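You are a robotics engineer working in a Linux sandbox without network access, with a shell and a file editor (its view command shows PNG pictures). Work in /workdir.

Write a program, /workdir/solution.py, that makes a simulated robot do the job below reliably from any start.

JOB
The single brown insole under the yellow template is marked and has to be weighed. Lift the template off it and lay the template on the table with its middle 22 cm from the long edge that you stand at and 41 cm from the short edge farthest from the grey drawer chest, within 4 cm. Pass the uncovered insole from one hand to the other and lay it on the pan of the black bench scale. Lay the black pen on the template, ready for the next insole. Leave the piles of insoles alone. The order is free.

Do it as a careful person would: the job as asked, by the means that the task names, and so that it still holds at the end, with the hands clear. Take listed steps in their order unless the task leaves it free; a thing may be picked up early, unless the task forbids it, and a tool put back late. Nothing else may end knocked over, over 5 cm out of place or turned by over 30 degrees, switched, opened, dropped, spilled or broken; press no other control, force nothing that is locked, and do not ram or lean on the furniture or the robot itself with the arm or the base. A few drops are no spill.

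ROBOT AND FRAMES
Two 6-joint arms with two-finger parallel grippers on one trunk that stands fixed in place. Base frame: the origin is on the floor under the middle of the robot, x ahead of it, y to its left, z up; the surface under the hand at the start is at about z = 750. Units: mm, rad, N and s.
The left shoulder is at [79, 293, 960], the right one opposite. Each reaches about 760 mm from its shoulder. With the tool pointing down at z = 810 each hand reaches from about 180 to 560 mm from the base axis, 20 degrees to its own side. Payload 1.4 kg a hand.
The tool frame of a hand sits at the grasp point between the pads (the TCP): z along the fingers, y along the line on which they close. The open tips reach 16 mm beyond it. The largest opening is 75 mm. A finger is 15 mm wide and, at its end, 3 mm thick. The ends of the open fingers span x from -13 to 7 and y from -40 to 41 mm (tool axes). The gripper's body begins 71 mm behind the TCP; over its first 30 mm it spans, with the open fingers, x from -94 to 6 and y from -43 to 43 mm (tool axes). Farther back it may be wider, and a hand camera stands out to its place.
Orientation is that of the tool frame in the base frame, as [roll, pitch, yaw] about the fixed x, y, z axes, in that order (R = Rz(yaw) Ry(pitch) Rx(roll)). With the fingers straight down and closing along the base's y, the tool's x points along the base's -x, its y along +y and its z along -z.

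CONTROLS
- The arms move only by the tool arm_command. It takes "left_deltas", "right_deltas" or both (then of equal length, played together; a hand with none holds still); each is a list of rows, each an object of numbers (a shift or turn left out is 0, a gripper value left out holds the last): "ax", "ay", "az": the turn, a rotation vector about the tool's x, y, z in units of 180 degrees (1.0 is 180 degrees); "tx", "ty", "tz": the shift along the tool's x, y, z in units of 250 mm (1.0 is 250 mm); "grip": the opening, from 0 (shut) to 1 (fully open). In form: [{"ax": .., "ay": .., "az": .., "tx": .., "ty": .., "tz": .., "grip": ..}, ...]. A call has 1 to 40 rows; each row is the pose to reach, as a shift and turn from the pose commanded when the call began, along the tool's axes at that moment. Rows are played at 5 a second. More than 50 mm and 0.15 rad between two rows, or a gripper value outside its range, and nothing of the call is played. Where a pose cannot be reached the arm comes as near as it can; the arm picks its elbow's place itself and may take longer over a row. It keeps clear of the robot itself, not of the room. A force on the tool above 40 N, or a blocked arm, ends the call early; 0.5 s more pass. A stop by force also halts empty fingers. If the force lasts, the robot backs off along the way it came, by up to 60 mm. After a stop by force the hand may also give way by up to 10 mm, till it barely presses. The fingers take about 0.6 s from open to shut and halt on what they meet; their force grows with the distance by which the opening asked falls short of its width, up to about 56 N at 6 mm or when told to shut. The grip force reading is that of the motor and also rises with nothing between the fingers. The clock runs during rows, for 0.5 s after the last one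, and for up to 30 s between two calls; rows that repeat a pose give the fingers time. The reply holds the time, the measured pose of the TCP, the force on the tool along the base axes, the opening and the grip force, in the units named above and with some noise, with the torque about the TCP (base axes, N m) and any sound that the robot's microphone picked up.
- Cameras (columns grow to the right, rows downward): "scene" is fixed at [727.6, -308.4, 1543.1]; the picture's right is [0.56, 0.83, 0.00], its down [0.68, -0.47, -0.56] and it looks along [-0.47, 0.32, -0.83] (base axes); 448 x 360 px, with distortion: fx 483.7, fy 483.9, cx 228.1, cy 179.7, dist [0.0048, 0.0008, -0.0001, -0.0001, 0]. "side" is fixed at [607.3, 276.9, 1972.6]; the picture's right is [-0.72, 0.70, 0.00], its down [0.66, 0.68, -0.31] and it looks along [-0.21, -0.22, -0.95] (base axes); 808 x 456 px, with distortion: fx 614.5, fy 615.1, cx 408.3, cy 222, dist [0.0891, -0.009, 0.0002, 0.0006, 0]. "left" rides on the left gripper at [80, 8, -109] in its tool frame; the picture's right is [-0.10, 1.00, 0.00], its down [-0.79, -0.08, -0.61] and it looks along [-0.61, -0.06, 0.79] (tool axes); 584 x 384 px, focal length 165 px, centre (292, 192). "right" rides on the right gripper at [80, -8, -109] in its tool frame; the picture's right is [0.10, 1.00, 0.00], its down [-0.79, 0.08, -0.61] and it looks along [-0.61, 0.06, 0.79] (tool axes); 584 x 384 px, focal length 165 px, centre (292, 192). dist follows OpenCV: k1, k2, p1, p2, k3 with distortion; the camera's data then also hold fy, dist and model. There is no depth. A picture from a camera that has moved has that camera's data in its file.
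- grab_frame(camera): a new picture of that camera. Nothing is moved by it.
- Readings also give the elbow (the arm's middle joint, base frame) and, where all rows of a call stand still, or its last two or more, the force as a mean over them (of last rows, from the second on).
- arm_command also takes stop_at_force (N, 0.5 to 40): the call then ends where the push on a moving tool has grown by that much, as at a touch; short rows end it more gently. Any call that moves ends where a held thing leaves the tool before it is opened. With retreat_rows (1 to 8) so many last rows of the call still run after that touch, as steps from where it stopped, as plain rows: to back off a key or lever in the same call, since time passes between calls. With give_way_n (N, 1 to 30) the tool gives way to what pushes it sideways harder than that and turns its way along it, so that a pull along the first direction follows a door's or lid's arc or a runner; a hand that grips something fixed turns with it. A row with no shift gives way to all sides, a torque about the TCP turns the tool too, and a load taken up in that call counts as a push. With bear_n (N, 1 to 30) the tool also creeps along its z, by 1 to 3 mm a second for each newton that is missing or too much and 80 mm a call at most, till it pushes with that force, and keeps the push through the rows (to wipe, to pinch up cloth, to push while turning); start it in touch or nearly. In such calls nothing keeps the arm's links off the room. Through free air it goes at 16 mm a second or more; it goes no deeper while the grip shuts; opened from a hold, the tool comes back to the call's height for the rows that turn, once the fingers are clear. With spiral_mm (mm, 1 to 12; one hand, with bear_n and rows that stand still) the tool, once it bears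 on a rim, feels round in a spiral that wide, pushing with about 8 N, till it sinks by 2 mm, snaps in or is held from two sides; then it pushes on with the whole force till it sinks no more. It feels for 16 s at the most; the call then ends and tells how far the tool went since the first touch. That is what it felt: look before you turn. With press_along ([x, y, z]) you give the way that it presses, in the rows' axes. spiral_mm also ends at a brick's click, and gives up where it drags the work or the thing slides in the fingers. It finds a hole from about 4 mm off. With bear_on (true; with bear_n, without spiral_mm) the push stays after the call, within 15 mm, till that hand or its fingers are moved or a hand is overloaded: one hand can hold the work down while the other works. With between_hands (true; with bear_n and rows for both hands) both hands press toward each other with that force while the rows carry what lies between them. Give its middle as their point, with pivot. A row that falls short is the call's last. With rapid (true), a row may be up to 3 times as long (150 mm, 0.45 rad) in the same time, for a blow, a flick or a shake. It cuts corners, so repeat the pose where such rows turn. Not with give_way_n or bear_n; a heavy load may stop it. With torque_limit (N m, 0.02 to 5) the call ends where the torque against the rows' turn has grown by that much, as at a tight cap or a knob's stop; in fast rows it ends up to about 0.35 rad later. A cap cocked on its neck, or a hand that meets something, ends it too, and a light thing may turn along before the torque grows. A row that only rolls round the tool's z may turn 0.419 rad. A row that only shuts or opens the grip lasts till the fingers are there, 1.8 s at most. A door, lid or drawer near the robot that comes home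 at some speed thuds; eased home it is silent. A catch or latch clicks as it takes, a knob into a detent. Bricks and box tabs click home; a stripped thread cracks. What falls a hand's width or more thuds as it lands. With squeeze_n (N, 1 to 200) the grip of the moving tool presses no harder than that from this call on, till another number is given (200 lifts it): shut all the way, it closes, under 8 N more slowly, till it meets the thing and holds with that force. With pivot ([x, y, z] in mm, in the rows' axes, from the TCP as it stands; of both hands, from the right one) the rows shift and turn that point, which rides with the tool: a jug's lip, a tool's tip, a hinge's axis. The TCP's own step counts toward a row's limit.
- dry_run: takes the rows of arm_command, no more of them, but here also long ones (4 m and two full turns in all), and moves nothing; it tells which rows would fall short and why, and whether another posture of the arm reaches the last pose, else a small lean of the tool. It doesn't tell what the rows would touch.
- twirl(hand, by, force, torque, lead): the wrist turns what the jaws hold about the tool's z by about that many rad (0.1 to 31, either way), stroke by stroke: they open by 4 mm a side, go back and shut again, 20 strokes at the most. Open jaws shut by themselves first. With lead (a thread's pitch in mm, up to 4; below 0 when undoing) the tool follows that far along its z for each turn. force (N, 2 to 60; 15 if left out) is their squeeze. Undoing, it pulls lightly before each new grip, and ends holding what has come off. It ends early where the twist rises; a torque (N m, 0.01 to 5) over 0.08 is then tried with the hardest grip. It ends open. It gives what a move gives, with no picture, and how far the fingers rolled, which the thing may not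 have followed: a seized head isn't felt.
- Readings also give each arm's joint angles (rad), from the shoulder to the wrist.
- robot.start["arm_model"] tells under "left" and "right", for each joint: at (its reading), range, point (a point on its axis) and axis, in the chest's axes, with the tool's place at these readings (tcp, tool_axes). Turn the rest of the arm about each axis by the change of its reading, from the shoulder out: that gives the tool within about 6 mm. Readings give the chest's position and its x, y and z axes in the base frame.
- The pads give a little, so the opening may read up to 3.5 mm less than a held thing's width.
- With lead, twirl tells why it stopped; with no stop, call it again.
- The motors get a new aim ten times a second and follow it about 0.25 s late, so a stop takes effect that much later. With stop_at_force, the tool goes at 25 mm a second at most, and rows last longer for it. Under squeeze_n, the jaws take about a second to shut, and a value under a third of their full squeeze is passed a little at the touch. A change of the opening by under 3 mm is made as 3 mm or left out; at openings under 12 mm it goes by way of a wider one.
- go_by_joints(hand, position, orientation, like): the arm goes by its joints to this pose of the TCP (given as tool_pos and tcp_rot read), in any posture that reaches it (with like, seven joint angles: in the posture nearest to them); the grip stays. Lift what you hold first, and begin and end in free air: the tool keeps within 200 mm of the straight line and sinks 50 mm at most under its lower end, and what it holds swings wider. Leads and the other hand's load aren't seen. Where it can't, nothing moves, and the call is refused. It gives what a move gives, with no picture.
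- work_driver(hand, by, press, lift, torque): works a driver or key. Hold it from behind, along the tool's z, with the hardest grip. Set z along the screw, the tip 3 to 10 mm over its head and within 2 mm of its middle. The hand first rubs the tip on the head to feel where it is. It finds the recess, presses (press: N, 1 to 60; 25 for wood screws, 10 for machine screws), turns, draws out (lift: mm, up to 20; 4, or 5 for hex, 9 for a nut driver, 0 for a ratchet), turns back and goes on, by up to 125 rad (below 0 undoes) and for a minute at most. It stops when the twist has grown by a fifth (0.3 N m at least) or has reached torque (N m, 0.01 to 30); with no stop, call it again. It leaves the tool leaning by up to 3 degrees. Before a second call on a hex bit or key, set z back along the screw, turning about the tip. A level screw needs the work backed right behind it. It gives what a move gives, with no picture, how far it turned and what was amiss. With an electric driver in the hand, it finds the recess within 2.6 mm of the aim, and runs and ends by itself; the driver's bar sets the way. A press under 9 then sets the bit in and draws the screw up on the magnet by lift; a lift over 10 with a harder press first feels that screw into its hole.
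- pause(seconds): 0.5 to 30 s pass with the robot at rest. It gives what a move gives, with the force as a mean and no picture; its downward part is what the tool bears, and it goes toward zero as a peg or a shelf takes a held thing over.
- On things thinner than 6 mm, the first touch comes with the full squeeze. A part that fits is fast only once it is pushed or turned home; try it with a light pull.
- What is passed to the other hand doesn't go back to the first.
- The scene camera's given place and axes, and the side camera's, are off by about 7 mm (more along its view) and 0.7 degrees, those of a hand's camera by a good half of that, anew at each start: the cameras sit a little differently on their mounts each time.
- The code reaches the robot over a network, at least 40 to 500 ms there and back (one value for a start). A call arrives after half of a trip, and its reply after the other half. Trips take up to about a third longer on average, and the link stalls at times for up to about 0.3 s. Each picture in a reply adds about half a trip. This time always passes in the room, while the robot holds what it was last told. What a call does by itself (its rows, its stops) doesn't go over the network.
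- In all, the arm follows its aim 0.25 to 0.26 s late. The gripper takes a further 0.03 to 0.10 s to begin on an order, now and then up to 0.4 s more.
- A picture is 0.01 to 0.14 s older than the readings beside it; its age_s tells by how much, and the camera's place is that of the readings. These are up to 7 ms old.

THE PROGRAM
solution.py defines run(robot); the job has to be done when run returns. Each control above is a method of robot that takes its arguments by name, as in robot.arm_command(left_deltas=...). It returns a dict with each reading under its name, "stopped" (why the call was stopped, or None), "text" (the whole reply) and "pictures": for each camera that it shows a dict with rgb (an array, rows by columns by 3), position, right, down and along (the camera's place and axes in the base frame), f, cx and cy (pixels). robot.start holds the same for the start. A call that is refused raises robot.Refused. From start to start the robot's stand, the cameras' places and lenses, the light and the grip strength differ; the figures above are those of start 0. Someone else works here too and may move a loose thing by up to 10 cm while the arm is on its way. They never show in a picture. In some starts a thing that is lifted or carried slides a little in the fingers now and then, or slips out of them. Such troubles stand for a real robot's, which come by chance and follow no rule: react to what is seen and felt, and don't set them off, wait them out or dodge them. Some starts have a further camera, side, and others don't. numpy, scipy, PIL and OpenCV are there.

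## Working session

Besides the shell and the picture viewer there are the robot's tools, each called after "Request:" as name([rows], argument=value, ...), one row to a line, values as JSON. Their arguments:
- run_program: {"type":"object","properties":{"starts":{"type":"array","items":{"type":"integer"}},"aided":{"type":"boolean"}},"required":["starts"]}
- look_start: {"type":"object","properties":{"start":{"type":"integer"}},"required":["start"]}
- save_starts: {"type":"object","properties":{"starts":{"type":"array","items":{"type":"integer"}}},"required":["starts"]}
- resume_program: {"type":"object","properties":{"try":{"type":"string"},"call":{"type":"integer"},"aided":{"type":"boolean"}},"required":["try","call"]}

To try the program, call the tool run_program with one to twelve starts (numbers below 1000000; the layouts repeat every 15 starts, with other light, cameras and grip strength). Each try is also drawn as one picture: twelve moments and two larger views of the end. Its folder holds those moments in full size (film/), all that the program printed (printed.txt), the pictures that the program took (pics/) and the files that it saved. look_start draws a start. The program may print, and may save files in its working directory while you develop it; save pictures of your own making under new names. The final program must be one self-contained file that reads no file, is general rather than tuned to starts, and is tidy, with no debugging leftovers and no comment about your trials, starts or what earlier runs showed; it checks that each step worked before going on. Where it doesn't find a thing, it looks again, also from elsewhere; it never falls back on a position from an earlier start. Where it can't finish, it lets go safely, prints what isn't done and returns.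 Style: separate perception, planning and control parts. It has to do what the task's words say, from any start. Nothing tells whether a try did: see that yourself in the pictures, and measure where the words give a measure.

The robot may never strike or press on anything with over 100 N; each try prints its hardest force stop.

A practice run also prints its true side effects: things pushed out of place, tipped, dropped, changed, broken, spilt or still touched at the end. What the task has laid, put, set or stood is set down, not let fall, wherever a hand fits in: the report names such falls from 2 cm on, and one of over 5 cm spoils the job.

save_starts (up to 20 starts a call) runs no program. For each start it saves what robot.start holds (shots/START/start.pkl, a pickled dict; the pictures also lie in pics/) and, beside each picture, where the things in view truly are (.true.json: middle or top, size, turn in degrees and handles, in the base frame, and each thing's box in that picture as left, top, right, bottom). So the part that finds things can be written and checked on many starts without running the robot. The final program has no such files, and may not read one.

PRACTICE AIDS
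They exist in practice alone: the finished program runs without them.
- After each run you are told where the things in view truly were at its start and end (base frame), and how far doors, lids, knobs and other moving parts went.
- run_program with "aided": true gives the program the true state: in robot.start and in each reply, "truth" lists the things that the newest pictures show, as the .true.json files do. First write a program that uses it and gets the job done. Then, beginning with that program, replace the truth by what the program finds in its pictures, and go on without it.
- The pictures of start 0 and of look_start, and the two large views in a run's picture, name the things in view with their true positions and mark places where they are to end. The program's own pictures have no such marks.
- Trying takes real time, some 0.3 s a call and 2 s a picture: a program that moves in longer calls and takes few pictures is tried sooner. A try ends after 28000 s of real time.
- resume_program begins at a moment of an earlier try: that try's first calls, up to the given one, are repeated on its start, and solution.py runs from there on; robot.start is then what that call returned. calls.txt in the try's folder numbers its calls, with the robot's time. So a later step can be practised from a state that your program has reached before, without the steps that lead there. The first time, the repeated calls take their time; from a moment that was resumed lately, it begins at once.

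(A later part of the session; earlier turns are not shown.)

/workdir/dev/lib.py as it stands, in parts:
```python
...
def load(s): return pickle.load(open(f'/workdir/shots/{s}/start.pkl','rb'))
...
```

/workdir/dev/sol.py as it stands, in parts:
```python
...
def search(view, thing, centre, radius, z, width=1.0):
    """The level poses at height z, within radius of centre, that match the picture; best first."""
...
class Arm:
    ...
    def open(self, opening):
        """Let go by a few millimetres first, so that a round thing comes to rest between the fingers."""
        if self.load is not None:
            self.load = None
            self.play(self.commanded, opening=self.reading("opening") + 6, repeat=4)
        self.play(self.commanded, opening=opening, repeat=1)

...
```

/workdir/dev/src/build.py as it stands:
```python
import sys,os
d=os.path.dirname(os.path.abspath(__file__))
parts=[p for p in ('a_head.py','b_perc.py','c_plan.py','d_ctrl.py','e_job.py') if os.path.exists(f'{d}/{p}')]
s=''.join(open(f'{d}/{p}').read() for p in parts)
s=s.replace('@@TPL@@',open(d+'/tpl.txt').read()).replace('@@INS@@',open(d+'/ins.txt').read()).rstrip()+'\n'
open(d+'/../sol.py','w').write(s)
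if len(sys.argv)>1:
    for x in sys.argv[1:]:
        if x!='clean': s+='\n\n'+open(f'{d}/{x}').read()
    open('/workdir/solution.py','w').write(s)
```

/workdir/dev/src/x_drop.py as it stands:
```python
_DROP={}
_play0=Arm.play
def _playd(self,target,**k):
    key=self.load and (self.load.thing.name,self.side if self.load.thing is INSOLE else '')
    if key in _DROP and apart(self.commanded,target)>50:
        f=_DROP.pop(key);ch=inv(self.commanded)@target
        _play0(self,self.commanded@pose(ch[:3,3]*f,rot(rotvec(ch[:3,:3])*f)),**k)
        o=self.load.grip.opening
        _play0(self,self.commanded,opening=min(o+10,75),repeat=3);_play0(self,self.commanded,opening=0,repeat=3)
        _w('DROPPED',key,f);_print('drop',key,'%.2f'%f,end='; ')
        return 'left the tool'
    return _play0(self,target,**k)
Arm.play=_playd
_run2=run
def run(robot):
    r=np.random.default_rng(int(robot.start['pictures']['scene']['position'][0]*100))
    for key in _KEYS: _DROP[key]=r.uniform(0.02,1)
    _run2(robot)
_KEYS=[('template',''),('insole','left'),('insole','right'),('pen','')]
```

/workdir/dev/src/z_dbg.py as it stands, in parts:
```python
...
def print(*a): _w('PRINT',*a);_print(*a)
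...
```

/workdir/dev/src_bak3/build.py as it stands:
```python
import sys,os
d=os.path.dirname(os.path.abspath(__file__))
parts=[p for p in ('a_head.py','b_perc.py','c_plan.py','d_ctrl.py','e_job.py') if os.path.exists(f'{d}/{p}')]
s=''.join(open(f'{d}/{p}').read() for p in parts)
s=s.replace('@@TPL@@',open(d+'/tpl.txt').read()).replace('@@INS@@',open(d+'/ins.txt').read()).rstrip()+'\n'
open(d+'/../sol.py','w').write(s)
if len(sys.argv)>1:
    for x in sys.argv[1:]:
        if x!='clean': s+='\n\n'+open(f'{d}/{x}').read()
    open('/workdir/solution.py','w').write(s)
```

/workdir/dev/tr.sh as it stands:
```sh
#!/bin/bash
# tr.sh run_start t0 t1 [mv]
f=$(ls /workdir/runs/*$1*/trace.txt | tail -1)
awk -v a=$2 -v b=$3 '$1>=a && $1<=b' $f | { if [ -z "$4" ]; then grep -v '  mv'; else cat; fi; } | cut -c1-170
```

```bash
cd /workdir/dev/src; cat x_swing.py; cat x_slide.py; python3 build.py z_dbg.py x_drop.py
```

```text
_SW={}
_carry0=Job.carry
def _carry(self,arm,target):
    key=(arm.load.thing.name,arm.side if arm.load.thing is INSOLE else '')
    if _SW.pop(key,None):
        g=arm.load.grip;o=arm.reading('opening');n=0
        view,tool=arm.look();before=arm.load.in_hand
        # loosen the grip until the load swings
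        for sq in _SQ[key]:
            arm.play(arm.commanded,opening=0,repeat=3,squeeze_n=sq)
        arm.play(arm.commanded,opening=0,repeat=3,squeeze_n=g.squeeze)
        _w('LOOSENED',key)
    return _carry0(self,arm,target)
Job.carry=_carry
_SQ={('template',''):(1,),('insole','left'):(1.5,),('insole','right'):(1,),('pen',''):(1,)}
_run2=run
def run(robot):
    for key in _SQ: _SW[key]=1
    _run2(robot)
TEMPLATE_GRIP=TEMPLATE_END_GRIP
_li=Job.lay_insole
def _lay(self):
    if self.tries[INSOLE]==1:
        arm,view=self.locate(INSOLE,[self.left])
        self.reach_down(arm,INSOLE,replace(FINGERTIP,y=-8,roll=15,tilt=42))
        arm.slide(80*levelled(self.places[INSOLE])[:3,1])
        _w('SLID')
    _li(self)
Job.lay_insole=_lay
```

Request:
run_program(starts=[2011,2015,2016,2017], aided=true)

```text
start 2011: the program ran to its end; ended at 388 s after 379 calls; force stops 0; side effects: none; picture: runs/041_start2011/film.png
truly, at the start (base frame, mm): left marking template middle [607.0, 205.0, 759.0], turned -45.0 degrees; table marking spot top [587.0, 21.0, 750.0], turned -135.0 degrees; right insole middle [616.0, 206.0, 756.0], turned -45.0 degrees; bench scale pan top [487.0, -119.0, 768.0], turned -135.0 degrees; pen middle [412.0, 95.0, 755.0], turned -108.0 degrees; bench scale tare button middle [374.0, -84.0, 769.0], slid to -0.0 (shut 0.0, open 2.0); bench scale middle [474.0, -106.0, 759.0], turned -135.0 degrees; marked left insole middle [379.0, -373.0, 805.0], turned 136.0 degrees; marked left insole middle [379.0, -383.0, 818.0], turned 132.0 degrees; marked left insole middle [381.0, -389.0, 824.0], turned 131.0 degrees; marked left insole middle [385.0, -386.0, 812.0], turned 132.0 degrees; marked left insole middle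 [389.0, -376.0, 793.0], turned 136.0 degrees; marked left insole middle [391.0, -381.0, 799.0], turned 135.0 degrees; marked left insole middle [395.0, -361.0, 768.0], turned 137.0 degrees; marked left insole middle [398.0, -380.0, 787.0], turned 138.0 degrees; marked left insole middle [400.0, -376.0, 775.0], turned 136.0 degrees
truly, at the end (base frame, mm): left marking template middle [582.0, 56.0, 755.0], turned -46.0 degrees; table marking spot top [587.0, 21.0, 750.0], turned -135.0 degrees; right insole middle [484.0, -125.0, 773.0], turned -135.0 degrees; bench scale pan top [487.0, -119.0, 768.0], turned -135.0 degrees; pen middle [599.0, 41.0, 764.0], turned -45.0 degrees; marked left insole middle [381.0, -389.0, 824.0], turned 131.0 degrees; marked left insole middle [379.0, -383.0, 818.0], turned 132.0 degrees; marked left insole middle [385.0, -386.0, 812.0], turned 132.0 degrees; marked left insole middle [379.0, -373.0, 805.0], turned 136.0 degrees; marked left insole middle [391.0, -381.0, 799.0], turned 135.0 degrees; marked left insole middle [389.0, -376.0, 793.0], turned 136.0 degrees; marked left insole middle [398.0, -380.0, 787.0], turned 138.0 degrees; marked left insole middle [406.0, -379.0, 781.0], turned 138.0 degrees; marked left insole middle [400.0, -376.0, 775.0], turned 136.0 degrees; marked left insole middle [395.0, -361.0, 768.0], turned 137.0 degrees; marked left insole middle [406.0, -370.0, 761.0], turned 142.0 degrees
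truly, parts that move: bench scale tare button slides from 0 (shut) to 2 (open) mm: -0 at the start, -0 to -0 on the way, -0 at the end
drop ('template', '') 0.91; Setback in laying the template at its place on the table: the template slipped out of the left hand.
drop ('insole', 'left') 0.98; Setback in passing the insole from hand to hand onto the scale: the insole slipped out of the left hand.
drop ('insole', 'right') 0.43; Setback in passing the insole from hand to hand onto the scale: the insole slipped out of the right hand.
drop ('pen', '') 0.06; Setback in laying the pen on the template: the pen slipped out of the left hand.
Done: laying the template at its place on the table
Done: passing the insole from hand to hand onto the scale
Done: laying the pen on the template

start 2015: the program ran to its end; ended at 356 s after 348 calls; force stops 0; side effects: none; picture: runs/041_start2015/film.png
truly, at the start (base frame, mm): left marking template middle [572.0, 169.0, 759.0], turned -45.0 degrees; table marking spot top [552.0, -14.0, 750.0], turned -135.0 degrees; right insole middle [580.0, 170.0, 756.0], turned -45.0 degrees; bench scale pan top [451.0, -154.0, 768.0], turned -135.0 degrees; pen middle [376.0, 59.0, 755.0], turned -108.0 degrees; bench scale tare button middle [339.0, -119.0, 769.0], slid to -0.0 (shut 0.0, open 2.0); bench scale middle [438.0, -141.0, 759.0], turned -135.0 degrees; marked left insole middle [344.0, -408.0, 805.0], turned 136.0 degrees; marked left insole middle [344.0, -418.0, 818.0], turned 132.0 degrees; marked left insole middle [346.0, -425.0, 824.0], turned 131.0 degrees; marked left insole middle [349.0, -422.0, 812.0], turned 132.0 degrees; marked left insole middle [354.0, -411.0, 793.0], turned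 136.0 degrees; marked left insole middle [359.0, -396.0, 768.0], turned 137.0 degrees; marked left insole middle [356.0, -416.0, 799.0], turned 135.0 degrees; marked left insole middle [363.0, -415.0, 787.0], turned 138.0 degrees; marked left insole middle [365.0, -411.0, 775.0], turned 136.0 degrees
truly, at the end (base frame, mm): left marking template middle [536.0, 21.0, 755.0], turned -47.0 degrees; table marking spot top [552.0, -14.0, 750.0], turned -135.0 degrees; right insole middle [439.0, -152.0, 773.0], turned -136.0 degrees; bench scale pan top [451.0, -154.0, 768.0], turned -135.0 degrees; pen middle [552.0, 11.0, 764.0], turned -46.0 degrees; marked left insole middle [346.0, -425.0, 824.0], turned 131.0 degrees; marked left insole middle [344.0, -418.0, 818.0], turned 132.0 degrees; marked left insole middle [349.0, -422.0, 812.0], turned 132.0 degrees; marked left insole middle [344.0, -408.0, 805.0], turned 136.0 degrees; marked left insole middle [356.0, -416.0, 799.0], turned 135.0 degrees; marked left insole middle [354.0, -411.0, 793.0], turned 136.0 degrees; marked left insole middle [363.0, -415.0, 787.0], turned 138.0 degrees; marked left insole middle [371.0, -414.0, 781.0], turned 138.0 degrees; marked left insole middle [365.0, -411.0, 775.0], turned 136.0 degrees; marked left insole middle [359.0, -396.0, 768.0], turned 137.0 degrees; marked left insole middle [371.0, -405.0, 761.0], turned 142.0 degrees
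truly, parts that move: bench scale tare button slides from 0 (shut) to 2 (open) mm: -0 at the start, -0 to -0 on the way, -0 at the end
drop ('template', '') 0.56; Setback in laying the template at its place on the table: the template slipped out of the left hand.
drop ('insole', 'right') 0.30; Setback in passing the insole from hand to hand onto the scale: the insole slipped out of the right hand.
drop ('pen', '') 0.46; Setback in laying the pen on the template: the pen slipped out of the left hand.
Done: laying the template at its place on the table
Done: passing the insole from hand to hand onto the scale
Done: laying the pen on the template

start 2016: the program ran to its end; ended at 351 s after 358 calls; force stops 0; side effects: none; picture: runs/041_start2016/film.png
truly, at the start (base frame, mm): left marking template middle [501.0, 98.0, 759.0], turned -45.0 degrees; table marking spot top [481.0, -85.0, 750.0], turned -135.0 degrees; right insole middle [510.0, 99.0, 756.0], turned -45.0 degrees; bench scale pan top [380.0, -225.0, 768.0], turned -135.0 degrees; pen middle [305.0, -11.0, 755.0], turned -108.0 degrees; bench scale tare button middle [268.0, -190.0, 769.0], slid to -0.0 (shut 0.0, open 2.0); bench scale middle [368.0, -212.0, 759.0], turned -135.0 degrees; marked left insole middle [273.0, -479.0, 805.0], turned 136.0 degrees; marked left insole middle [273.0, -489.0, 818.0], turned 132.0 degrees; paper slip middle [541.0, -272.0, 751.0], its own corners [[532.0, -228.0, 750.0], [497.0, -264.0, 750.0], [549.0, -316.0, 750.0], [585.0, -281.0, 750.0]], 100% lying open; marked left insole middle [275.0, -495.0, 824.0], turned 131.0 degrees; marked left insole middle [279.0, -492.0, 812.0], turned 132.0 degrees; marked left insole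 middle [283.0, -482.0, 793.0], turned 136.0 degrees; marked left insole middle [285.0, -487.0, 799.0], turned 135.0 degrees; marked left insole middle [288.0, -467.0, 768.0], turned 137.0 degrees; marked left insole middle [292.0, -486.0, 787.0], turned 138.0 degrees
truly, at the end (base frame, mm): left marking template middle [471.0, -53.0, 755.0], turned -46.0 degrees; table marking spot top [481.0, -85.0, 750.0], turned -135.0 degrees; right insole middle [372.0, -228.0, 773.0], turned -137.0 degrees; bench scale pan top [380.0, -225.0, 768.0], turned -135.0 degrees; pen middle [487.0, -67.0, 764.0], turned -46.0 degrees; marked left insole middle [275.0, -495.0, 824.0], turned 131.0 degrees; marked left insole middle [273.0, -489.0, 818.0], turned 132.0 degrees; marked left insole middle [279.0, -492.0, 812.0], turned 132.0 degrees; marked left insole middle [273.0, -479.0, 805.0], turned 136.0 degrees; marked left insole middle [285.0, -487.0, 799.0], turned 135.0 degrees; marked left insole middle [283.0, -482.0, 793.0], turned 136.0 degrees; marked left insole middle [292.0, -486.0, 787.0], turned 138.0 degrees; marked left insole middle [300.0, -485.0, 781.0], turned 138.0 degrees; marked left insole middle [294.0, -482.0, 775.0], turned 136.0 degrees; marked left insole middle [288.0, -467.0, 768.0], turned 137.0 degrees; marked left insole middle [300.0, -476.0, 761.0], turned 142.0 degrees
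truly, parts that move: bench scale tare button slides from 0 (shut) to 2 (open) mm: -0 at the start, -0 to -0 on the way, -0 at the end
drop ('template', '') 0.38; Setback in laying the template at its place on the table: the template slipped out of the left hand.
drop ('insole', 'right') 0.19; Setback in passing the insole from hand to hand onto the scale: the insole slipped out of the right hand.
Setback in passing the insole from hand to hand onto the scale: the fingers are not astride the insole.
Setback in passing the insole from hand to hand onto the scale: the insole slipped out of the right hand.
drop ('pen', '') 0.43; Setback in laying the pen on the template: the pen slipped out of the left hand.
Done: laying the template at its place on the table
Done: passing the insole from hand to hand onto the scale
Done: laying the pen on the template

start 2017: the program ran to its end; ended at 469 s after 488 calls; force stops 0; side effects: none; picture: runs/041_start2017/film.png
truly, at the start (base frame, mm): left marking template middle [607.0, 205.0, 759.0], turned -45.0 degrees; table marking spot top [587.0, 21.0, 750.0], turned -135.0 degrees; right insole middle [616.0, 206.0, 756.0], turned -45.0 degrees; bench scale pan top [487.0, -119.0, 768.0], turned -135.0 degrees; pen middle [412.0, 95.0, 755.0], turned -108.0 degrees; bench scale tare button middle [374.0, -84.0, 769.0], slid to -0.0 (shut 0.0, open 2.0); bench scale middle [474.0, -106.0, 759.0], turned -135.0 degrees; marked left insole middle [379.0, -373.0, 805.0], turned 136.0 degrees; marked left insole middle [379.0, -383.0, 818.0], turned 132.0 degrees; marked left insole middle [381.0, -389.0, 824.0], turned 131.0 degrees; marked left insole middle [385.0, -386.0, 812.0], turned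 132.0 degrees; marked left insole middle [389.0, -376.0, 793.0], turned 136.0 degrees; marked left insole middle [391.0, -381.0, 799.0], turned 135.0 degrees; marked left insole middle [395.0, -361.0, 768.0], turned 137.0 degrees; marked left insole middle [398.0, -380.0, 787.0], turned 138.0 degrees; marked left insole middle [400.0, -376.0, 775.0], turned 136.0 degrees
truly, at the end (base frame, mm): left marking template middle [570.0, 52.0, 755.0], turned -45.0 degrees; table marking spot top [587.0, 21.0, 750.0], turned -135.0 degrees; right insole middle [481.0, -178.0, 773.0], turned -128.0 degrees; bench scale pan top [491.0, -167.0, 768.0], turned -127.0 degrees; pen middle [585.0, 43.0, 764.0], turned -45.0 degrees; marked left insole middle [381.0, -389.0, 824.0], turned 131.0 degrees; marked left insole middle [379.0, -383.0, 818.0], turned 132.0 degrees; marked left insole middle [385.0, -386.0, 812.0], turned 132.0 degrees; marked left insole middle [379.0, -373.0, 805.0], turned 136.0 degrees; marked left insole middle [391.0, -381.0, 799.0], turned 135.0 degrees; marked left insole middle [389.0, -376.0, 793.0], turned 136.0 degrees; marked left insole middle [398.0, -380.0, 787.0], turned 138.0 degrees; marked left insole middle [406.0, -379.0, 781.0], turned 138.0 degrees; marked left insole middle [400.0, -376.0, 775.0], turned 136.0 degrees; marked left insole middle [395.0, -361.0, 768.0], turned 137.0 degrees; marked left insole middle [406.0, -370.0, 761.0], turned 142.0 degrees
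truly, parts that move: bench scale tare button slides from 0 (shut) to 2 (open) mm: -0 at the start, -0 to -0 on the way, -0 at the end
drop ('template', '') 0.93; Setback in laying the template at its place on the table: the template slipped out of the left hand.
drop ('insole', 'left') 0.39; Setback in passing the insole from hand to hand onto the scale: the insole slipped out of the left hand.
drop ('insole', 'right') 0.72; Setback in passing the insole from hand to hand onto the scale: the insole slipped out of the right hand.
Setback in passing the insole from hand to hand onto the scale: the insole lies off the pan.
Setback in passing the insole from hand to hand onto the scale: the fingers are not astride the insole.
Setback in passing the insole from hand to hand onto the scale: the fingers are not astride the insole.
drop ('pen', '') 0.49; Setback in laying the pen on the template: the pen slipped out of the left hand.
Done: laying the template at its place on the table
Done: passing the insole from hand to hand onto the scale
Done: laying the pen on the template
```

```bash
cd /workdir/dev; ./tr.sh 041_start2017 125 300 | grep -v "mount" | cut -c1-125 | awk '!/  fit/ || prev!=$3; {prev=$3}' | head -110
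```

```text
 127.4 touch True [563.  259.6 743.9]
 127.4   fit 31 insole 1.00 w1.00 [620.4 204.  743.6] [ -1.1   1.8 -44.5]
 127.4  follow insole [-80.5   0.2  -2.1]
 127.4 == seize
 133.6   fit 32 insole 0.74 w0.69 [-58.1   1.1  70.5] [-179.8  -41.1  179.7]
 133.6  load insole [-84.2  -0.7  -0.9] [ 0.   0.9 -0.3] 43.2 15.1
 133.6 == hand_over
 133.6 spot [464.9  90.1 781.6] [   0.     0.  -100.9]
 133.6 == carry
 142.8 DROPPED ('insole', 'left') 0.39171486832822905
 144.4 PRINT Setback in passing the insole from hand to hand onto the scale: the insole slipped out of the left hand.
 144.4 == recover
 147.1 == pick_insole
 148.5   search 33 insole 0.66 [566.7 202.9] -66; 0.49 [582.7 154.9] -69; 0.47 [744.7 278.9] -42;
 150.3   search 34 insole 0.78 [566.  203.4] -66; 0.45 [580.  155.4] -69; 0.43 [546.  249.4] -66;
 150.3 plan left -80 0.0 42 [570.1 193.  745. ] [  0.    0.  -65.3]
 150.3 crowd 0.00 0.01 0
 150.3 crowd 0.00 0.04 0
 150.3 == lift
 153.1   fit 35 insole 0.96 w1.00 [574.4 191.3 746. ] [ -1.7   1.4 -65. ]
 153.1  follow insole [-85.4  -5.3  37. ]
 154.0   fit 36 insole 0.93 w1.00 [575.4 189.7 746. ] [ -1.9   1.3 -65.2]
 154.0  follow insole [-82.4  -2.   13.4]
 157.4   fit 37 insole 0.93 w1.00 [576.3 191.6 746.2] [ -1.8   1.3 -65. ]
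 157.4  follow insole [-79.7  -1.8   5.6]
 162.2 touch True [542.1 262.3 746. ]
 162.2   fit 38 insole 0.91 w1.00 [576.5 191.7 745.7] [ -2.    1.2 -65.1]
 162.2  follow insole [-79.3  -0.8  -1.6]
 162.2 == seize
 167.5   fit 39 insole 0.79 w0.70 [-60.7   1.8  72.3] [179.9 -39.9 179.1]
 167.5  load insole [-87.3  -0.8   0.4] [ 0.7  2.1 -0.6] 43.2 14.9
 167.5 == hand_over
 167.5 spot [464.9  90.1 783.7] [   0.     0.  -100.9]
 167.5 == carry
 171.1   fit 40 insole 0.95 w0.69 [-57.6   2.7  71. ] [-179.8  -41.3  178.6]
 171.1  load insole [-84.3  -1.2  -0.6] [ 0.7  0.7 -1.1] 43.2 14.5
 171.1 == carry
 174.2   fit 41 insole 0.89 w0.68 [-53.1   0.5  73.8] [ 178.2  -44.8 -179.2]
 174.2  load insole [-82.7  -1.3  -0.6] [ 1.2 -2.8  0.5] 43.2 14.2
 178.3   fit 42 insole 0.65 w0.68 [-48.9  -0.4  76.7] [ 177.3  -48.8 -178.5]
 178.3  load insole [-82.7  -1.3  -0.6] [ 1.2 -2.8  0.5] 43.2 14.8
 182.2   search 43 insole 0.63 [463.6 111.4] -102; 0.40 [445.6  33.4] 78;
 184.6   fit 44 insole 0.76 w0.70 [460.  103.5 800.4] [   1.2    8.  -102.8]
 184.6  follow insole [21.1 -0.7 38.3]
 186.5   fit 45 insole 0.77 w0.72 [460.1 106.1 797.1] [  -0.8    8.4 -104.4]
 186.5  follow insole [ 2.  -4.4 17.3]
 189.8   fit 46 insole 0.78 w0.73 [460.6 104.9 797.9] [  -1.     8.7 -104.8]
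 189.8  follow insole [-12.   -4.7  -8.1]
 189.8 == seize
 202.5   fit 47 insole 0.86 w0.75 [ 6.9 -1.2  2. ] [-178.7   40.4    1.8]
 202.5  load insole [ -9.7  -1.4 -10.1] [-0.1 -1.5  1.4] 47.6 20.3
 202.5 == carry
 212.1 DROPPED ('insole', 'right') 0.7190498184196368
 213.6 PRINT Setback in passing the insole from hand to hand onto the scale: the insole slipped out of the right hand.
 213.6 == recover
 216.3 == pick_insole
 217.7   search 48 insole
 221.4   search 49 insole 0.72 [468. -64.] -123; 0.50 [728. -74.] -141; 0.49 [496. -22.] -129;
 221.4   search 50 insole 0.60 [466. -58.] -123; 0.50 [714. 284.] -45; 0.44 [494. -16.] -123;
 225.7   search 51 insole 0.76 [476. -54.] -129; 0.44 [506. -14.] -129;
 225.7 plan right -25 180 30 [ 487.2 -113.6  775.5] [   0.     0.  -139.1]
 225.7 crowd 0.00 0.08 0
 225.7 crowd 0.01 0.07 0
 225.7 == lift
 228.9   fit 52 insole 0.94 w1.00 [472.4 -42.8 774.5] [  -1.3   -3.1 -128.9]
 228.9  follow insole [-18.4   5.1  48.3]
 231.6   fit 53 insole 0.89 w1.00 [470.3 -44.8 774.4] [  -1.    -2.8 -128.6]
 231.6  follow insole [-28.   -3.7  12.7]
 235.6   fit 54 insole 0.90 w1.00 [470.4 -46.1 776. ] [  -0.6   -2.6 -128.7]
 235.6  follow insole [-26.9  -3.5   6.5]
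 245.9 touch False [484.3 -22.3 763.1]
 245.9   fit 55 insole 0.75 w1.00 [468.7 -48.4 774.7] [  -1.4   -2.1 -128.1]
 245.9  follow insole [-31.   -2.9 -10.5]
 245.9 == seize
 252.4   fit 56 insole 0.84 w0.75 [27.5 -2.5 -6.2] [178.1  31.3  -1. ]
 252.4  load insole [-29.9  -1.9  -7.9] [ 1.4  1.3 -0.8] 46.2 14.6
 252.4 == carry
 255.0   fit 57 insole 0.84 w0.70 [26.  -1.1 -1.4] [179.4  15.3  -0.5]
 255.0  load insole [-23.9  -0.8 -11.5] [  0.5 -14.7  -0.6] 46.4 13.8
 257.1   fit 58 insole 0.90 w0.67 [22.7 -1.1 -0.9] [179.4  16.3  -0.2]
 257.1  load insole [-20.8  -1.  -11.5] [  0.6 -13.7  -0.3] 46.0 14.7
 257.1 == set_down
 269.8 touch True [504.4 -98.1 772. ]
 276.8 == check_insole
 278.0   search 59 insole 0.79 [ 477.6 -124.6] -138; 0.43 [517.6 -92.6] -138; 0.42 [ 397.6 -194.6] 42;
 278.0   search 59 scale 0.34 [ 459.4 -158. ] -39;
 278.0 PRINT Setback in passing the insole from hand to hand onto the scale: the insole lies off the pan.
 278.0 == recover
 278.0 == pick_insole
 279.4   search 60 insole 0.73 [ 492.4 -121.7] -138; 0.47 [530.4 -87.7] -141;
 279.4 plan right -25 180 30 [ 479.9 -166.3  764.3] [   0.     0.  -130.9]
 279.4 crowd 1.00 0.87 0
 279.4 crowd 0.00 0.07 0
 279.4 == lift
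 281.9   fit 61 insole 0.85 w1.00 [ 488.3 -112.1  775.2] [  -2.8   -2.2 -137.6]
 281.9  follow insole [-16.8   5.   47.6]
 284.4   fit 62 insole 0.83 w1.00 [ 485.7 -112.6  774.9] [  -0.8   -1.9 -137.6]
 284.4  follow insole [-27.7  -2.5  13. ]
 288.4   fit 63 insole 0.84 w1.00 [ 484.2 -113.5  776. ] [  -0.8   -1.7 -137.4]
 288.4  follow insole [-28.1  -3.3   7.6]
 296.6 touch True [503.7 -90.6 774.1]
 296.6   fit 64 insole 0.82 w1.00 [ 483.9 -114.2  774.7] [  -2.4   -1.7 -137.3]
 296.6  follow insole [-30.6  -3.4   0.3]
 296.6 == seize
 296.6 PRINT Setback in passing the insole from hand to hand onto the scale: the fingers are not astride the insole.
 296.6 == recover
 299.2 == pick_insole
```

```bash
cd /workdir/dev; ./tr.sh 041_start2017 189 214 1 | cut -c1-135;  ./tr.sh 041_start2017 244 258 1 | cut -c1-135 | grep -v " fit"; python3 vp.py 041_start2017 4 0.8 0 0 584 384 43 46 47 51 55 56 57 59
```

```text
 189.0     mv r [460.4 119.1 792.8] err [ 3.5 -0.7  4.2] F [3.3 1.5 1.2] o 75.0 0.1   
 189.8     mv r [458.7 118.8 792.1] err [3.8 0.3 4.1] F [1.5 0.6 0.2] o 75.0 0.1   
 189.8   fit 46 insole 0.78 w0.73 [460.6 104.9 797.9] [  -1.     8.7 -104.8]
 189.8   fit 46 insole 0.78 w0.73 [460.6 104.9 797.9] [  -1.     8.7 -104.8]
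 189.8  follow insole [-12.   -4.7  -8.1]
 189.8 == seize
 193.1     mv r [458.  117.9 789.9] err [ 3.1 -0.5  1.9] F [ 0.6  1.2 -0.7] o 45.6 14.1   
 194.8     mv l [480.3 168.5 790.8] err [-1.6 -0.6  1.9] F [0.9 0.5 0.2] o 45.6 0.2   
 196.0     mv l [481.2 168.2 790.8] err [-0.7 -0.9  1.9] F [-3.4 -0.3  1.2] o 74.6 0.0   
 197.6     mv l [489.3 221.2 844.4] err [-1.8 -2.4 -3.1] F [-1.9 -1.6 -2.5] o 74.6 0.0   
 201.8     mv l [269.6 378.5 977.5] err [-0.3 -1.4 -2.6] F [-1.1 -0.5 -2. ] o 74.6 0.1   
 202.5     mv l [269.7 378.6 977.5] err [-0.2 -1.3 -2.6] F [-0.4 -0.7 -1.9] o 74.6 0.0   
 202.5   fit 47 insole 0.86 w0.75 [ 6.9 -1.2  2. ] [-178.7   40.4    1.8]
 202.5   fit 47 insole 0.85 w0.75 [ 6.9 -1.2  1.9] [-178.7   40.4    1.9]
 202.5  load insole [ -9.7  -1.4 -10.1] [-0.1 -1.5  1.4] 47.6 20.3
 202.5 == carry
 204.7     mv r [475.8 -41.5 785.5] err [-4.8  0.6 -7.1] F [4.6 2.  0. ] o 47.6 20.7   
 206.2     mv r [476.6 -41.8 785.8] err [-4.   0.2 -6.8] F [ 3.8  1.8 -2.6] o 74.6 0.0   
 212.1     mv r [477.3 -41.9 786.9] err [-3.4  0.1 -5.7] F [ 3.3  1.8 -1.6] o 0.0 0.2   
 212.1 DROPPED ('insole', 'right') 0.7190498184196368
 213.6 PRINT Setback in passing the insole from hand to hand onto the scale: the insole slipped out of the right hand.
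 213.6 == recover
 244.3     mv r [484.8 -21.9 768.4] err [2.8 1.  8.2] F [-0.1 -1.4  2. ] o 74.8 0.1   
 245.1     mv r [484.5 -22.1 765.7] err [2.9 1.2 8. ] F [ 0.  -0.3  2.6] o 74.8 0.1   
 245.9     mv r [484.3 -22.3 763.1] err [3.  1.3 7.9] F [-3.7 -1.8  2.8] o 74.8 0.2   
 245.9 touch False [484.3 -22.3 763.1]
 245.9  follow insole [-31.   -2.9 -10.5]
 245.9 == seize
 250.0     mv r [483.5 -22.  761.4] err [2.2 1.6 6.2] F [-4.3 -2.   2.8] o 47.6 13.8   
 251.4     mv r [480.8 -24.5 787.2] err [ -2.4  -2.3 -12.2] F [-0.5  0.1 -2.9] o 46.2 14.1   
 252.4     mv r [483.2 -22.7 798.7] err [ -2.6  -2.9 -12.9] F [ 7.1  3.5 -2.7] o 46.2 14.6   
 252.4  load insole [-29.9  -1.9  -7.9] [ 1.4  1.3 -0.8] 46.2 14.6
 252.4 == carry
 254.2     mv r [506.5 -91.8 800.7] err [-4.2 -2.2 -8.8] F [-2.9 -0.7 -1. ] o 48.2 11.5   
 255.0     mv r [507.4 -92.3 799.9] err [-5.  -1.8 -5.4] F [-1.9  0.5 -0.4] o 46.4 13.8   
 255.0  load insole [-23.9  -0.8 -11.5] [  0.5 -14.7  -0.6] 46.4 13.8
 256.4     mv r [510.1 -96.8 800. ] err [ 0.5 -1.4  1.4] F [-5.2 -2.5 -1.6] o 46.0 14.5   
 257.1     mv r [504.5 -97.9 794.3] err [ 0.9 -1.8  2.5] F [-10.8  -5.3  -0.3] o 46.0 14.7   
 257.1  load insole [-20.8  -1.  -11.5] [  0.6 -13.7  -0.3] 46.0 14.7
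 257.1 == set_down
```

View /workdir/dev/out/t.png

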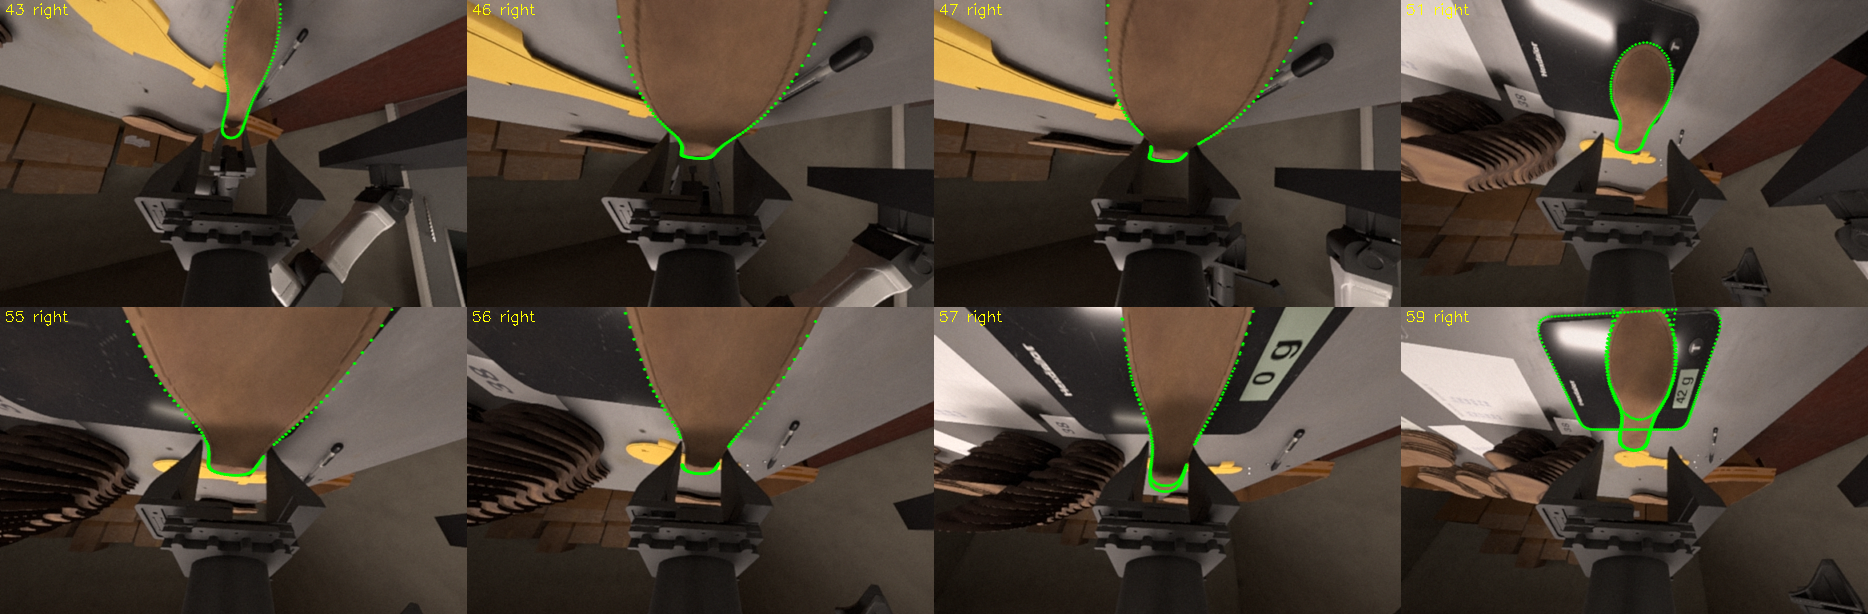

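```bash
cd /workdir/dev; cat > tt.py <<'E'
import sys,pickle,numpy as np
L,P=pickle.load(open(f'/workdir/runs/{sys.argv[1]}/log.pkl','rb'))
a,b=int(sys.argv[2]),int(sys.argv[3])
for i in range(a,min(b+1,len(P))):
    t=P[i][4] or []
    if isinstance(t,dict): t=[x for v in t.values() for x in v]
    seen={}
    for x in t:
        if x['name'] in('bench scale','bench scale pan','right insole','pen','left marking template'): seen[x['name'][-6:]]=[x.get('middle',x.get('top')),x.get('turn',x.get('turned'))]
    print(i,P[i][0],P[i][2]['clock'],seen)
E
python3 tt.py 041_start2017 46 60
```

```text
46 right 189.8 {'mplate': [None, None], 'insole': [None, None], 'le pan': [[491.0, -167.0, 768.0], None], 'pen': [None, None], ' scale': [None, None]}
47 right 202.5 {'mplate': [None, None], 'insole': [None, None], 'le pan': [[491.0, -167.0, 768.0], None], 'pen': [None, None], ' scale': [None, None]}
48 right 217.7 {'mplate': [None, None], 'insole': [None, None], 'le pan': [[491.0, -167.0, 768.0], None], 'pen': [None, None], ' scale': [None, None]}
49 side 221.4 {'mplate': [None, None], 'insole': [None, None], 'le pan': [[491.0, -167.0, 768.0], None], 'pen': [None, None]}
50 scene 221.4 {'mplate': [None, None], 'insole': [None, None], 'le pan': [[491.0, -167.0, 768.0], None], 'pen': [None, None]}
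51 right 225.7 {'mplate': [None, None], 'insole': [None, None], 'le pan': [[491.0, -167.0, 768.0], None], 'pen': [None, None], ' scale': [None, None]}
52 right 228.9 {'mplate': [None, None], 'insole': [None, None], 'le pan': [[491.0, -167.0, 768.0], None], 'pen': [None, None], ' scale': [None, None]}
53 right 231.6 {'mplate': [None, None], 'insole': [None, None], 'le pan': [[491.0, -167.0, 768.0], None], 'pen': [None, None], ' scale': [None, None]}
54 right 235.6 {'mplate': [None, None], 'insole': [None, None], 'le pan': [[491.0, -167.0, 768.0], None], 'pen': [None, None], ' scale': [None, None]}
55 right 245.9 {'mplate': [None, None], 'insole': [None, None], 'le pan': [[491.0, -167.0, 768.0], None], 'pen': [None, None], ' scale': [None, None]}
56 right 252.4 {'mplate': [None, None], 'insole': [None, None], 'le pan': [[491.0, -167.0, 768.0], None], 'pen': [None, None], ' scale': [None, None]}
57 right 255.0 {'mplate': [None, None], 'insole': [None, None], 'le pan': [[491.0, -167.0, 768.0], None], 'pen': [None, None], ' scale': [None, None]}
58 right 257.1 {'mplate': [None, None], 'insole': [None, None], 'le pan': [[491.0, -167.0, 768.0], None], 'pen': [None, None], ' scale': [None, None]}
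59 right 278.0 {'mplate': [None, None], 'insole': [None, None], 'le pan': [[491.0, -167.0, 768.0], None], 'pen': [None, None], ' scale': [None, None]}
60 right 279.4 {'mplate': [None, None], 'insole': [None, None], 'le pan': [[491.0, -167.0, 768.0], None], 'pen': [None, None], ' scale': [None, None]}
```

```bash
cd /workdir/dev; python3 - <<'E'
import pickle
L,P=pickle.load(open('/workdir/runs/041_start2017/log.pkl','rb'))
print(P[46][4][:3])
E
sed -i "s/\[x.get('middle',x.get('top')),x.get('turn',x.get('turned'))\]/[round(v) for v in next((x[k] for k in ('middle','center','centre','top','position') if k in x),[])]/" tt.py; python3 tt.py 041_start2017 20 47
```

```text
[{'name': 'left marking template', 'centre': [570.0, 52.0, 755.0], 'size': [231.0, 108.0, 13.0], 'yaw': -45.0, 'tilt': 1, 'foot_top_z': [746.0, 765.0]}, {'name': 'table marking spot', 'top': [587.0, 21.0, 750.0], 'size': [480.0, 220.0], 'yaw': -135.0}, {'name': 'right insole', 'centre': [467.0, 92.0, 791.0], 'size': [254.0, 92.0, 11.0], 'yaw': -102.0, 'tilt': 6, 'foot_top_z': [772.0, 809.0]}]
20 left 93.6 {'mplate': [571, 54, 755], 'insole': [618, 205, 756], 'le pan': [487, -119, 768], 'pen': [412, 95, 755], ' scale': [474, -106, 759]}
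21 side 97.0 {'mplate': [571, 54, 755], 'insole': [618, 205, 756], 'le pan': [487, -119, 768], 'pen': [412, 95, 755]}
22 scene 97.0 {'mplate': [571, 54, 755], 'insole': [618, 205, 756], 'le pan': [487, -119, 768], 'pen': [412, 95, 755]}
23 right 101.1 {'mplate': [571, 54, 755], 'insole': [618, 205, 756], 'le pan': [487, -119, 768], 'pen': [412, 95, 755], ' scale': [474, -106, 759]}
24 right 103.7 {'mplate': [571, 54, 755], 'insole': [618, 205, 756], 'le pan': [487, -119, 768], 'pen': [412, 95, 755], ' scale': [474, -106, 759]}
25 right 104.8 {'mplate': [571, 54, 755], 'insole': [618, 205, 756], 'le pan': [487, -119, 768], 'pen': [412, 95, 755], ' scale': [474, -106, 759]}
26 right 106.2 {'mplate': [571, 54, 755], 'insole': [618, 205, 756], 'le pan': [487, -119, 768], 'pen': [412, 95, 755], ' scale': [474, -106, 759]}
27 left 112.7 {'mplate': [571, 54, 755], 'insole': [618, 205, 756], 'le pan': [487, -119, 768], 'pen': [412, 95, 755]}
28 left 115.0 {'mplate': [571, 54, 755], 'insole': [618, 205, 756], 'le pan': [487, -119, 768], 'pen': [412, 95, 755]}
29 left 117.8 {'mplate': [571, 54, 755], 'insole': [618, 205, 756], 'le pan': [487, -119, 768], 'pen': [412, 95, 755]}
30 left 121.8 {'mplate': [571, 54, 755], 'insole': [618, 205, 756], 'le pan': [487, -119, 768], 'pen': [412, 95, 755]}
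31 left 127.4 {'mplate': [571, 54, 755], 'insole': [618, 205, 756], 'le pan': [487, -119, 768], 'pen': [412, 95, 755]}
32 left 133.6 {'mplate': [571, 54, 755], 'insole': [620, 206, 793], 'le pan': [487, -119, 768], 'pen': [412, 95, 755]}
33 left 148.5 {'mplate': [570, 52, 755], 'insole': [575, 193, 756], 'le pan': [487, -119, 768], 'pen': [412, 95, 755]}
34 left 150.3 {'mplate': [570, 52, 755], 'insole': [575, 193, 756], 'le pan': [487, -119, 768], 'pen': [412, 95, 755]}
35 left 153.1 {'mplate': [570, 52, 755], 'insole': [575, 193, 756], 'le pan': [487, -119, 768], 'pen': [412, 95, 755]}
36 left 154.0 {'mplate': [570, 52, 755], 'insole': [575, 193, 756], 'le pan': [487, -119, 768], 'pen': [412, 95, 755]}
37 left 157.4 {'mplate': [570, 52, 755], 'insole': [575, 193, 756], 'le pan': [487, -119, 768], 'pen': [412, 95, 755]}
38 left 162.2 {'mplate': [570, 52, 755], 'insole': [575, 193, 756], 'le pan': [487, -119, 768], 'pen': [412, 95, 755]}
39 left 167.5 {'mplate': [570, 52, 755], 'insole': [575, 192, 793], 'le pan': [487, -119, 768], 'pen': [412, 95, 755]}
40 left 171.1 {'mplate': [570, 52, 755], 'insole': [486, 189, 784], 'le pan': [487, -119, 768], 'pen': [412, 95, 755]}
41 left 174.2 {'mplate': [570, 52, 755], 'insole': [462, 99, 782], 'le pan': [490, -160, 768], 'pen': [412, 95, 755]}
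42 left 178.3 {'mplate': [570, 52, 755], 'insole': [466, 92, 791], 'le pan': [491, -167, 768], 'pen': [412, 95, 755]}
43 right 182.2 {'mplate': [570, 52, 755], 'insole': [466, 92, 791], 'le pan': [491, -167, 768], 'pen': [412, 95, 755], ' scale': [477, -156, 759]}
44 right 184.6 {'mplate': [570, 52, 755], 'insole': [466, 92, 791], 'le pan': [491, -167, 768], 'pen': [412, 95, 755], ' scale': [477, -156, 759]}
45 right 186.5 {'mplate': [570, 52, 755], 'insole': [467, 92, 791], 'le pan': [491, -167, 768], 'pen': [412, 95, 755], ' scale': [477, -156, 759]}
46 right 189.8 {'mplate': [570, 52, 755], 'insole': [467, 92, 791], 'le pan': [491, -167, 768], 'pen': [412, 95, 755], ' scale': [477, -156, 759]}
47 right 202.5 {'mplate': [570, 52, 755], 'insole': [464, 92, 790], 'le pan': [491, -167, 768], 'pen': [412, 95, 755], ' scale': [477, -156, 759]}
```

```bash
cd /workdir/dev; cat > t44.py <<'E'
import sys,glob,re,pickle,numpy as np
for r in sys.argv[1:]:
  for d in sorted(glob.glob(f'/workdir/runs/{r}_start*')):
    L,P=pickle.load(open(d+'/log.pkl','rb'));T=open(d+'/trace.txt').read().split('\n')
    out=[];state=None
    for l in T:
        if '== hand_over' in l: state='L';out.append('|')
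        if '== seize' in l and state=='L': state='R';out.append('/')
        if '== set_down' in l or '== recover' in l: state=None
        m=re.search(r'fit (\d+) insole',l)
        if m and state:
            i=int(m.group(1))
            if P[i][0]=='right' and state=='L': continue
            t=[x for x in (P[i][4] or []) if x['name']=='right insole']
            if t and (not out or i!=last): out.append('%d(%d,%d)'%(t[0]['centre'][2],t[0].get('tilt',0),t[0]['foot_top_z'][0]))
            last=i
    tp=[x for x in P[0][4] if 'template' in x['name']][0]['centre'][:2]
    print(d[14:],tp,*out)
E
python3 t44.py 037 038 039 040 041
```

```text
Traceback (most recent call last):
  File "/workdir/dev/t44.py", line 15, in <module>
    if t and (not out or i!=last): out.append('%d(%d,%d)'%(t[0]['centre'][2],t[0].get('tilt',0),t[0]['foot_top_z'][0]))
                            ^^^^
NameError: name 'last' is not defined. Did you mean: 'list'?
```

```bash
cd /workdir/dev; sed -i 's/out=\[\];state=None/out=[];state=None;last=-1/' t44.py; python3 t44.py 037 038 039 040 041
```

```text
037_start0 [501.0, 98.0] | 789(6,770) / 788(6,769) 807(3,795)
037_start1 [607.0, 205.0] | 789(4,775) / 788(4,774) 806(3,794)
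037_start1088 [607.0, 63.0] | 783(8,759) 783(5,767) / 781(5,764) 806(4,791)
037_start122 [608.0, 63.0] | 786(7,763) 790(3,778) / 788(3,775) 804(2,793) 799(7,780) 799(4,784)
037_start2 [608.0, 63.0] | 789(4,775) 793(6,779) / 792(6,777) 814(6,797)
037_start4 [572.0, 98.0] | 790(3,777) / 788(3,776) 805(1,799)
038_start1002 [572.0, 99.0] | 800(3,792) / 798(3,790) 804(4,793)
038_start1003 [572.0, 169.0] | 781(7,760) / 778(7,759) 805(3,797)
038_start1005 [501.0, 98.0] | 793(1,785) / 791(2,782) 804(1,798) 800(3,787) 802(1,795)
038_start1006 [607.0, 205.0] | 786(4,771) 786(3,774) 790(5,776) / 790(5,775) 805(2,794)
038_start1007 [608.0, 63.0] | 780(10,751) 792(1,784) 776(9,752) / 776(9,752) 799(5,783) 804(3,793)
038_start1009 [572.0, 99.0] | 790(3,778) / 788(3,775) 801(1,792)
038_start1022 [608.0, 63.0] | 791(3,778) 790(2,779) / 789(3,777) 808(3,796) 797(4,781) 803(3,790)
038_start1037 [607.0, 63.0] | 790(3,777) 792(5,777) / 792(5,776) 809(4,797)
039_start2002 [607.0, 205.0] | | 798(7,784) | 801(5,788) / 799(5,787)
039_start2003 [608.0, 63.0] | | 782(6,763) / 782(6,762)
039_start2005 [572.0, 98.0] | 790(4,775) / 789(4,774)
039_start2010 [501.0, 98.0] | 791(3,778) / 791(4,777)
039_start2011 [607.0, 205.0] |
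039_start2012 [607.0, 63.0] | | 801(3,789) / 798(2,789)
040_start2011 [607.0, 205.0] | | 802(3,793) | 806(4,792) 795(7,773) / 793(7,771)
040_start2012 [607.0, 63.0] | | 802(3,791) | 802(3,790) / 800(2,789)
040_start2013 [537.0, 134.0] | 789(3,775) / 787(4,774)
040_start2014 [572.0, 98.0] | 793(2,783) / 792(2,780)
040_start2015 [572.0, 169.0] | | 797(4,783) / 795(4,782)
040_start2016 [501.0, 98.0] | | 795(4,785) / 795(5,784)
040_start2017 [607.0, 205.0] | | 779(11,749) 787(14,750) / 787(14,750)
040_start2018 [608.0, 63.0] | | 799(4,788) / 801(3,791)
041_start2011 [607.0, 205.0] | | 797(7,785) 793(7,781) / 791(6,778)
041_start2015 [572.0, 169.0] | 793(3,782) 785(4,770) 796(2,787) / 795(2,785)
041_start2016 [501.0, 98.0] | 791(2,780) / 791(2,779)
041_start2017 [607.0, 205.0] | | 784(4,768) 782(7,761) 791(5,773) / 790(5,773)
```

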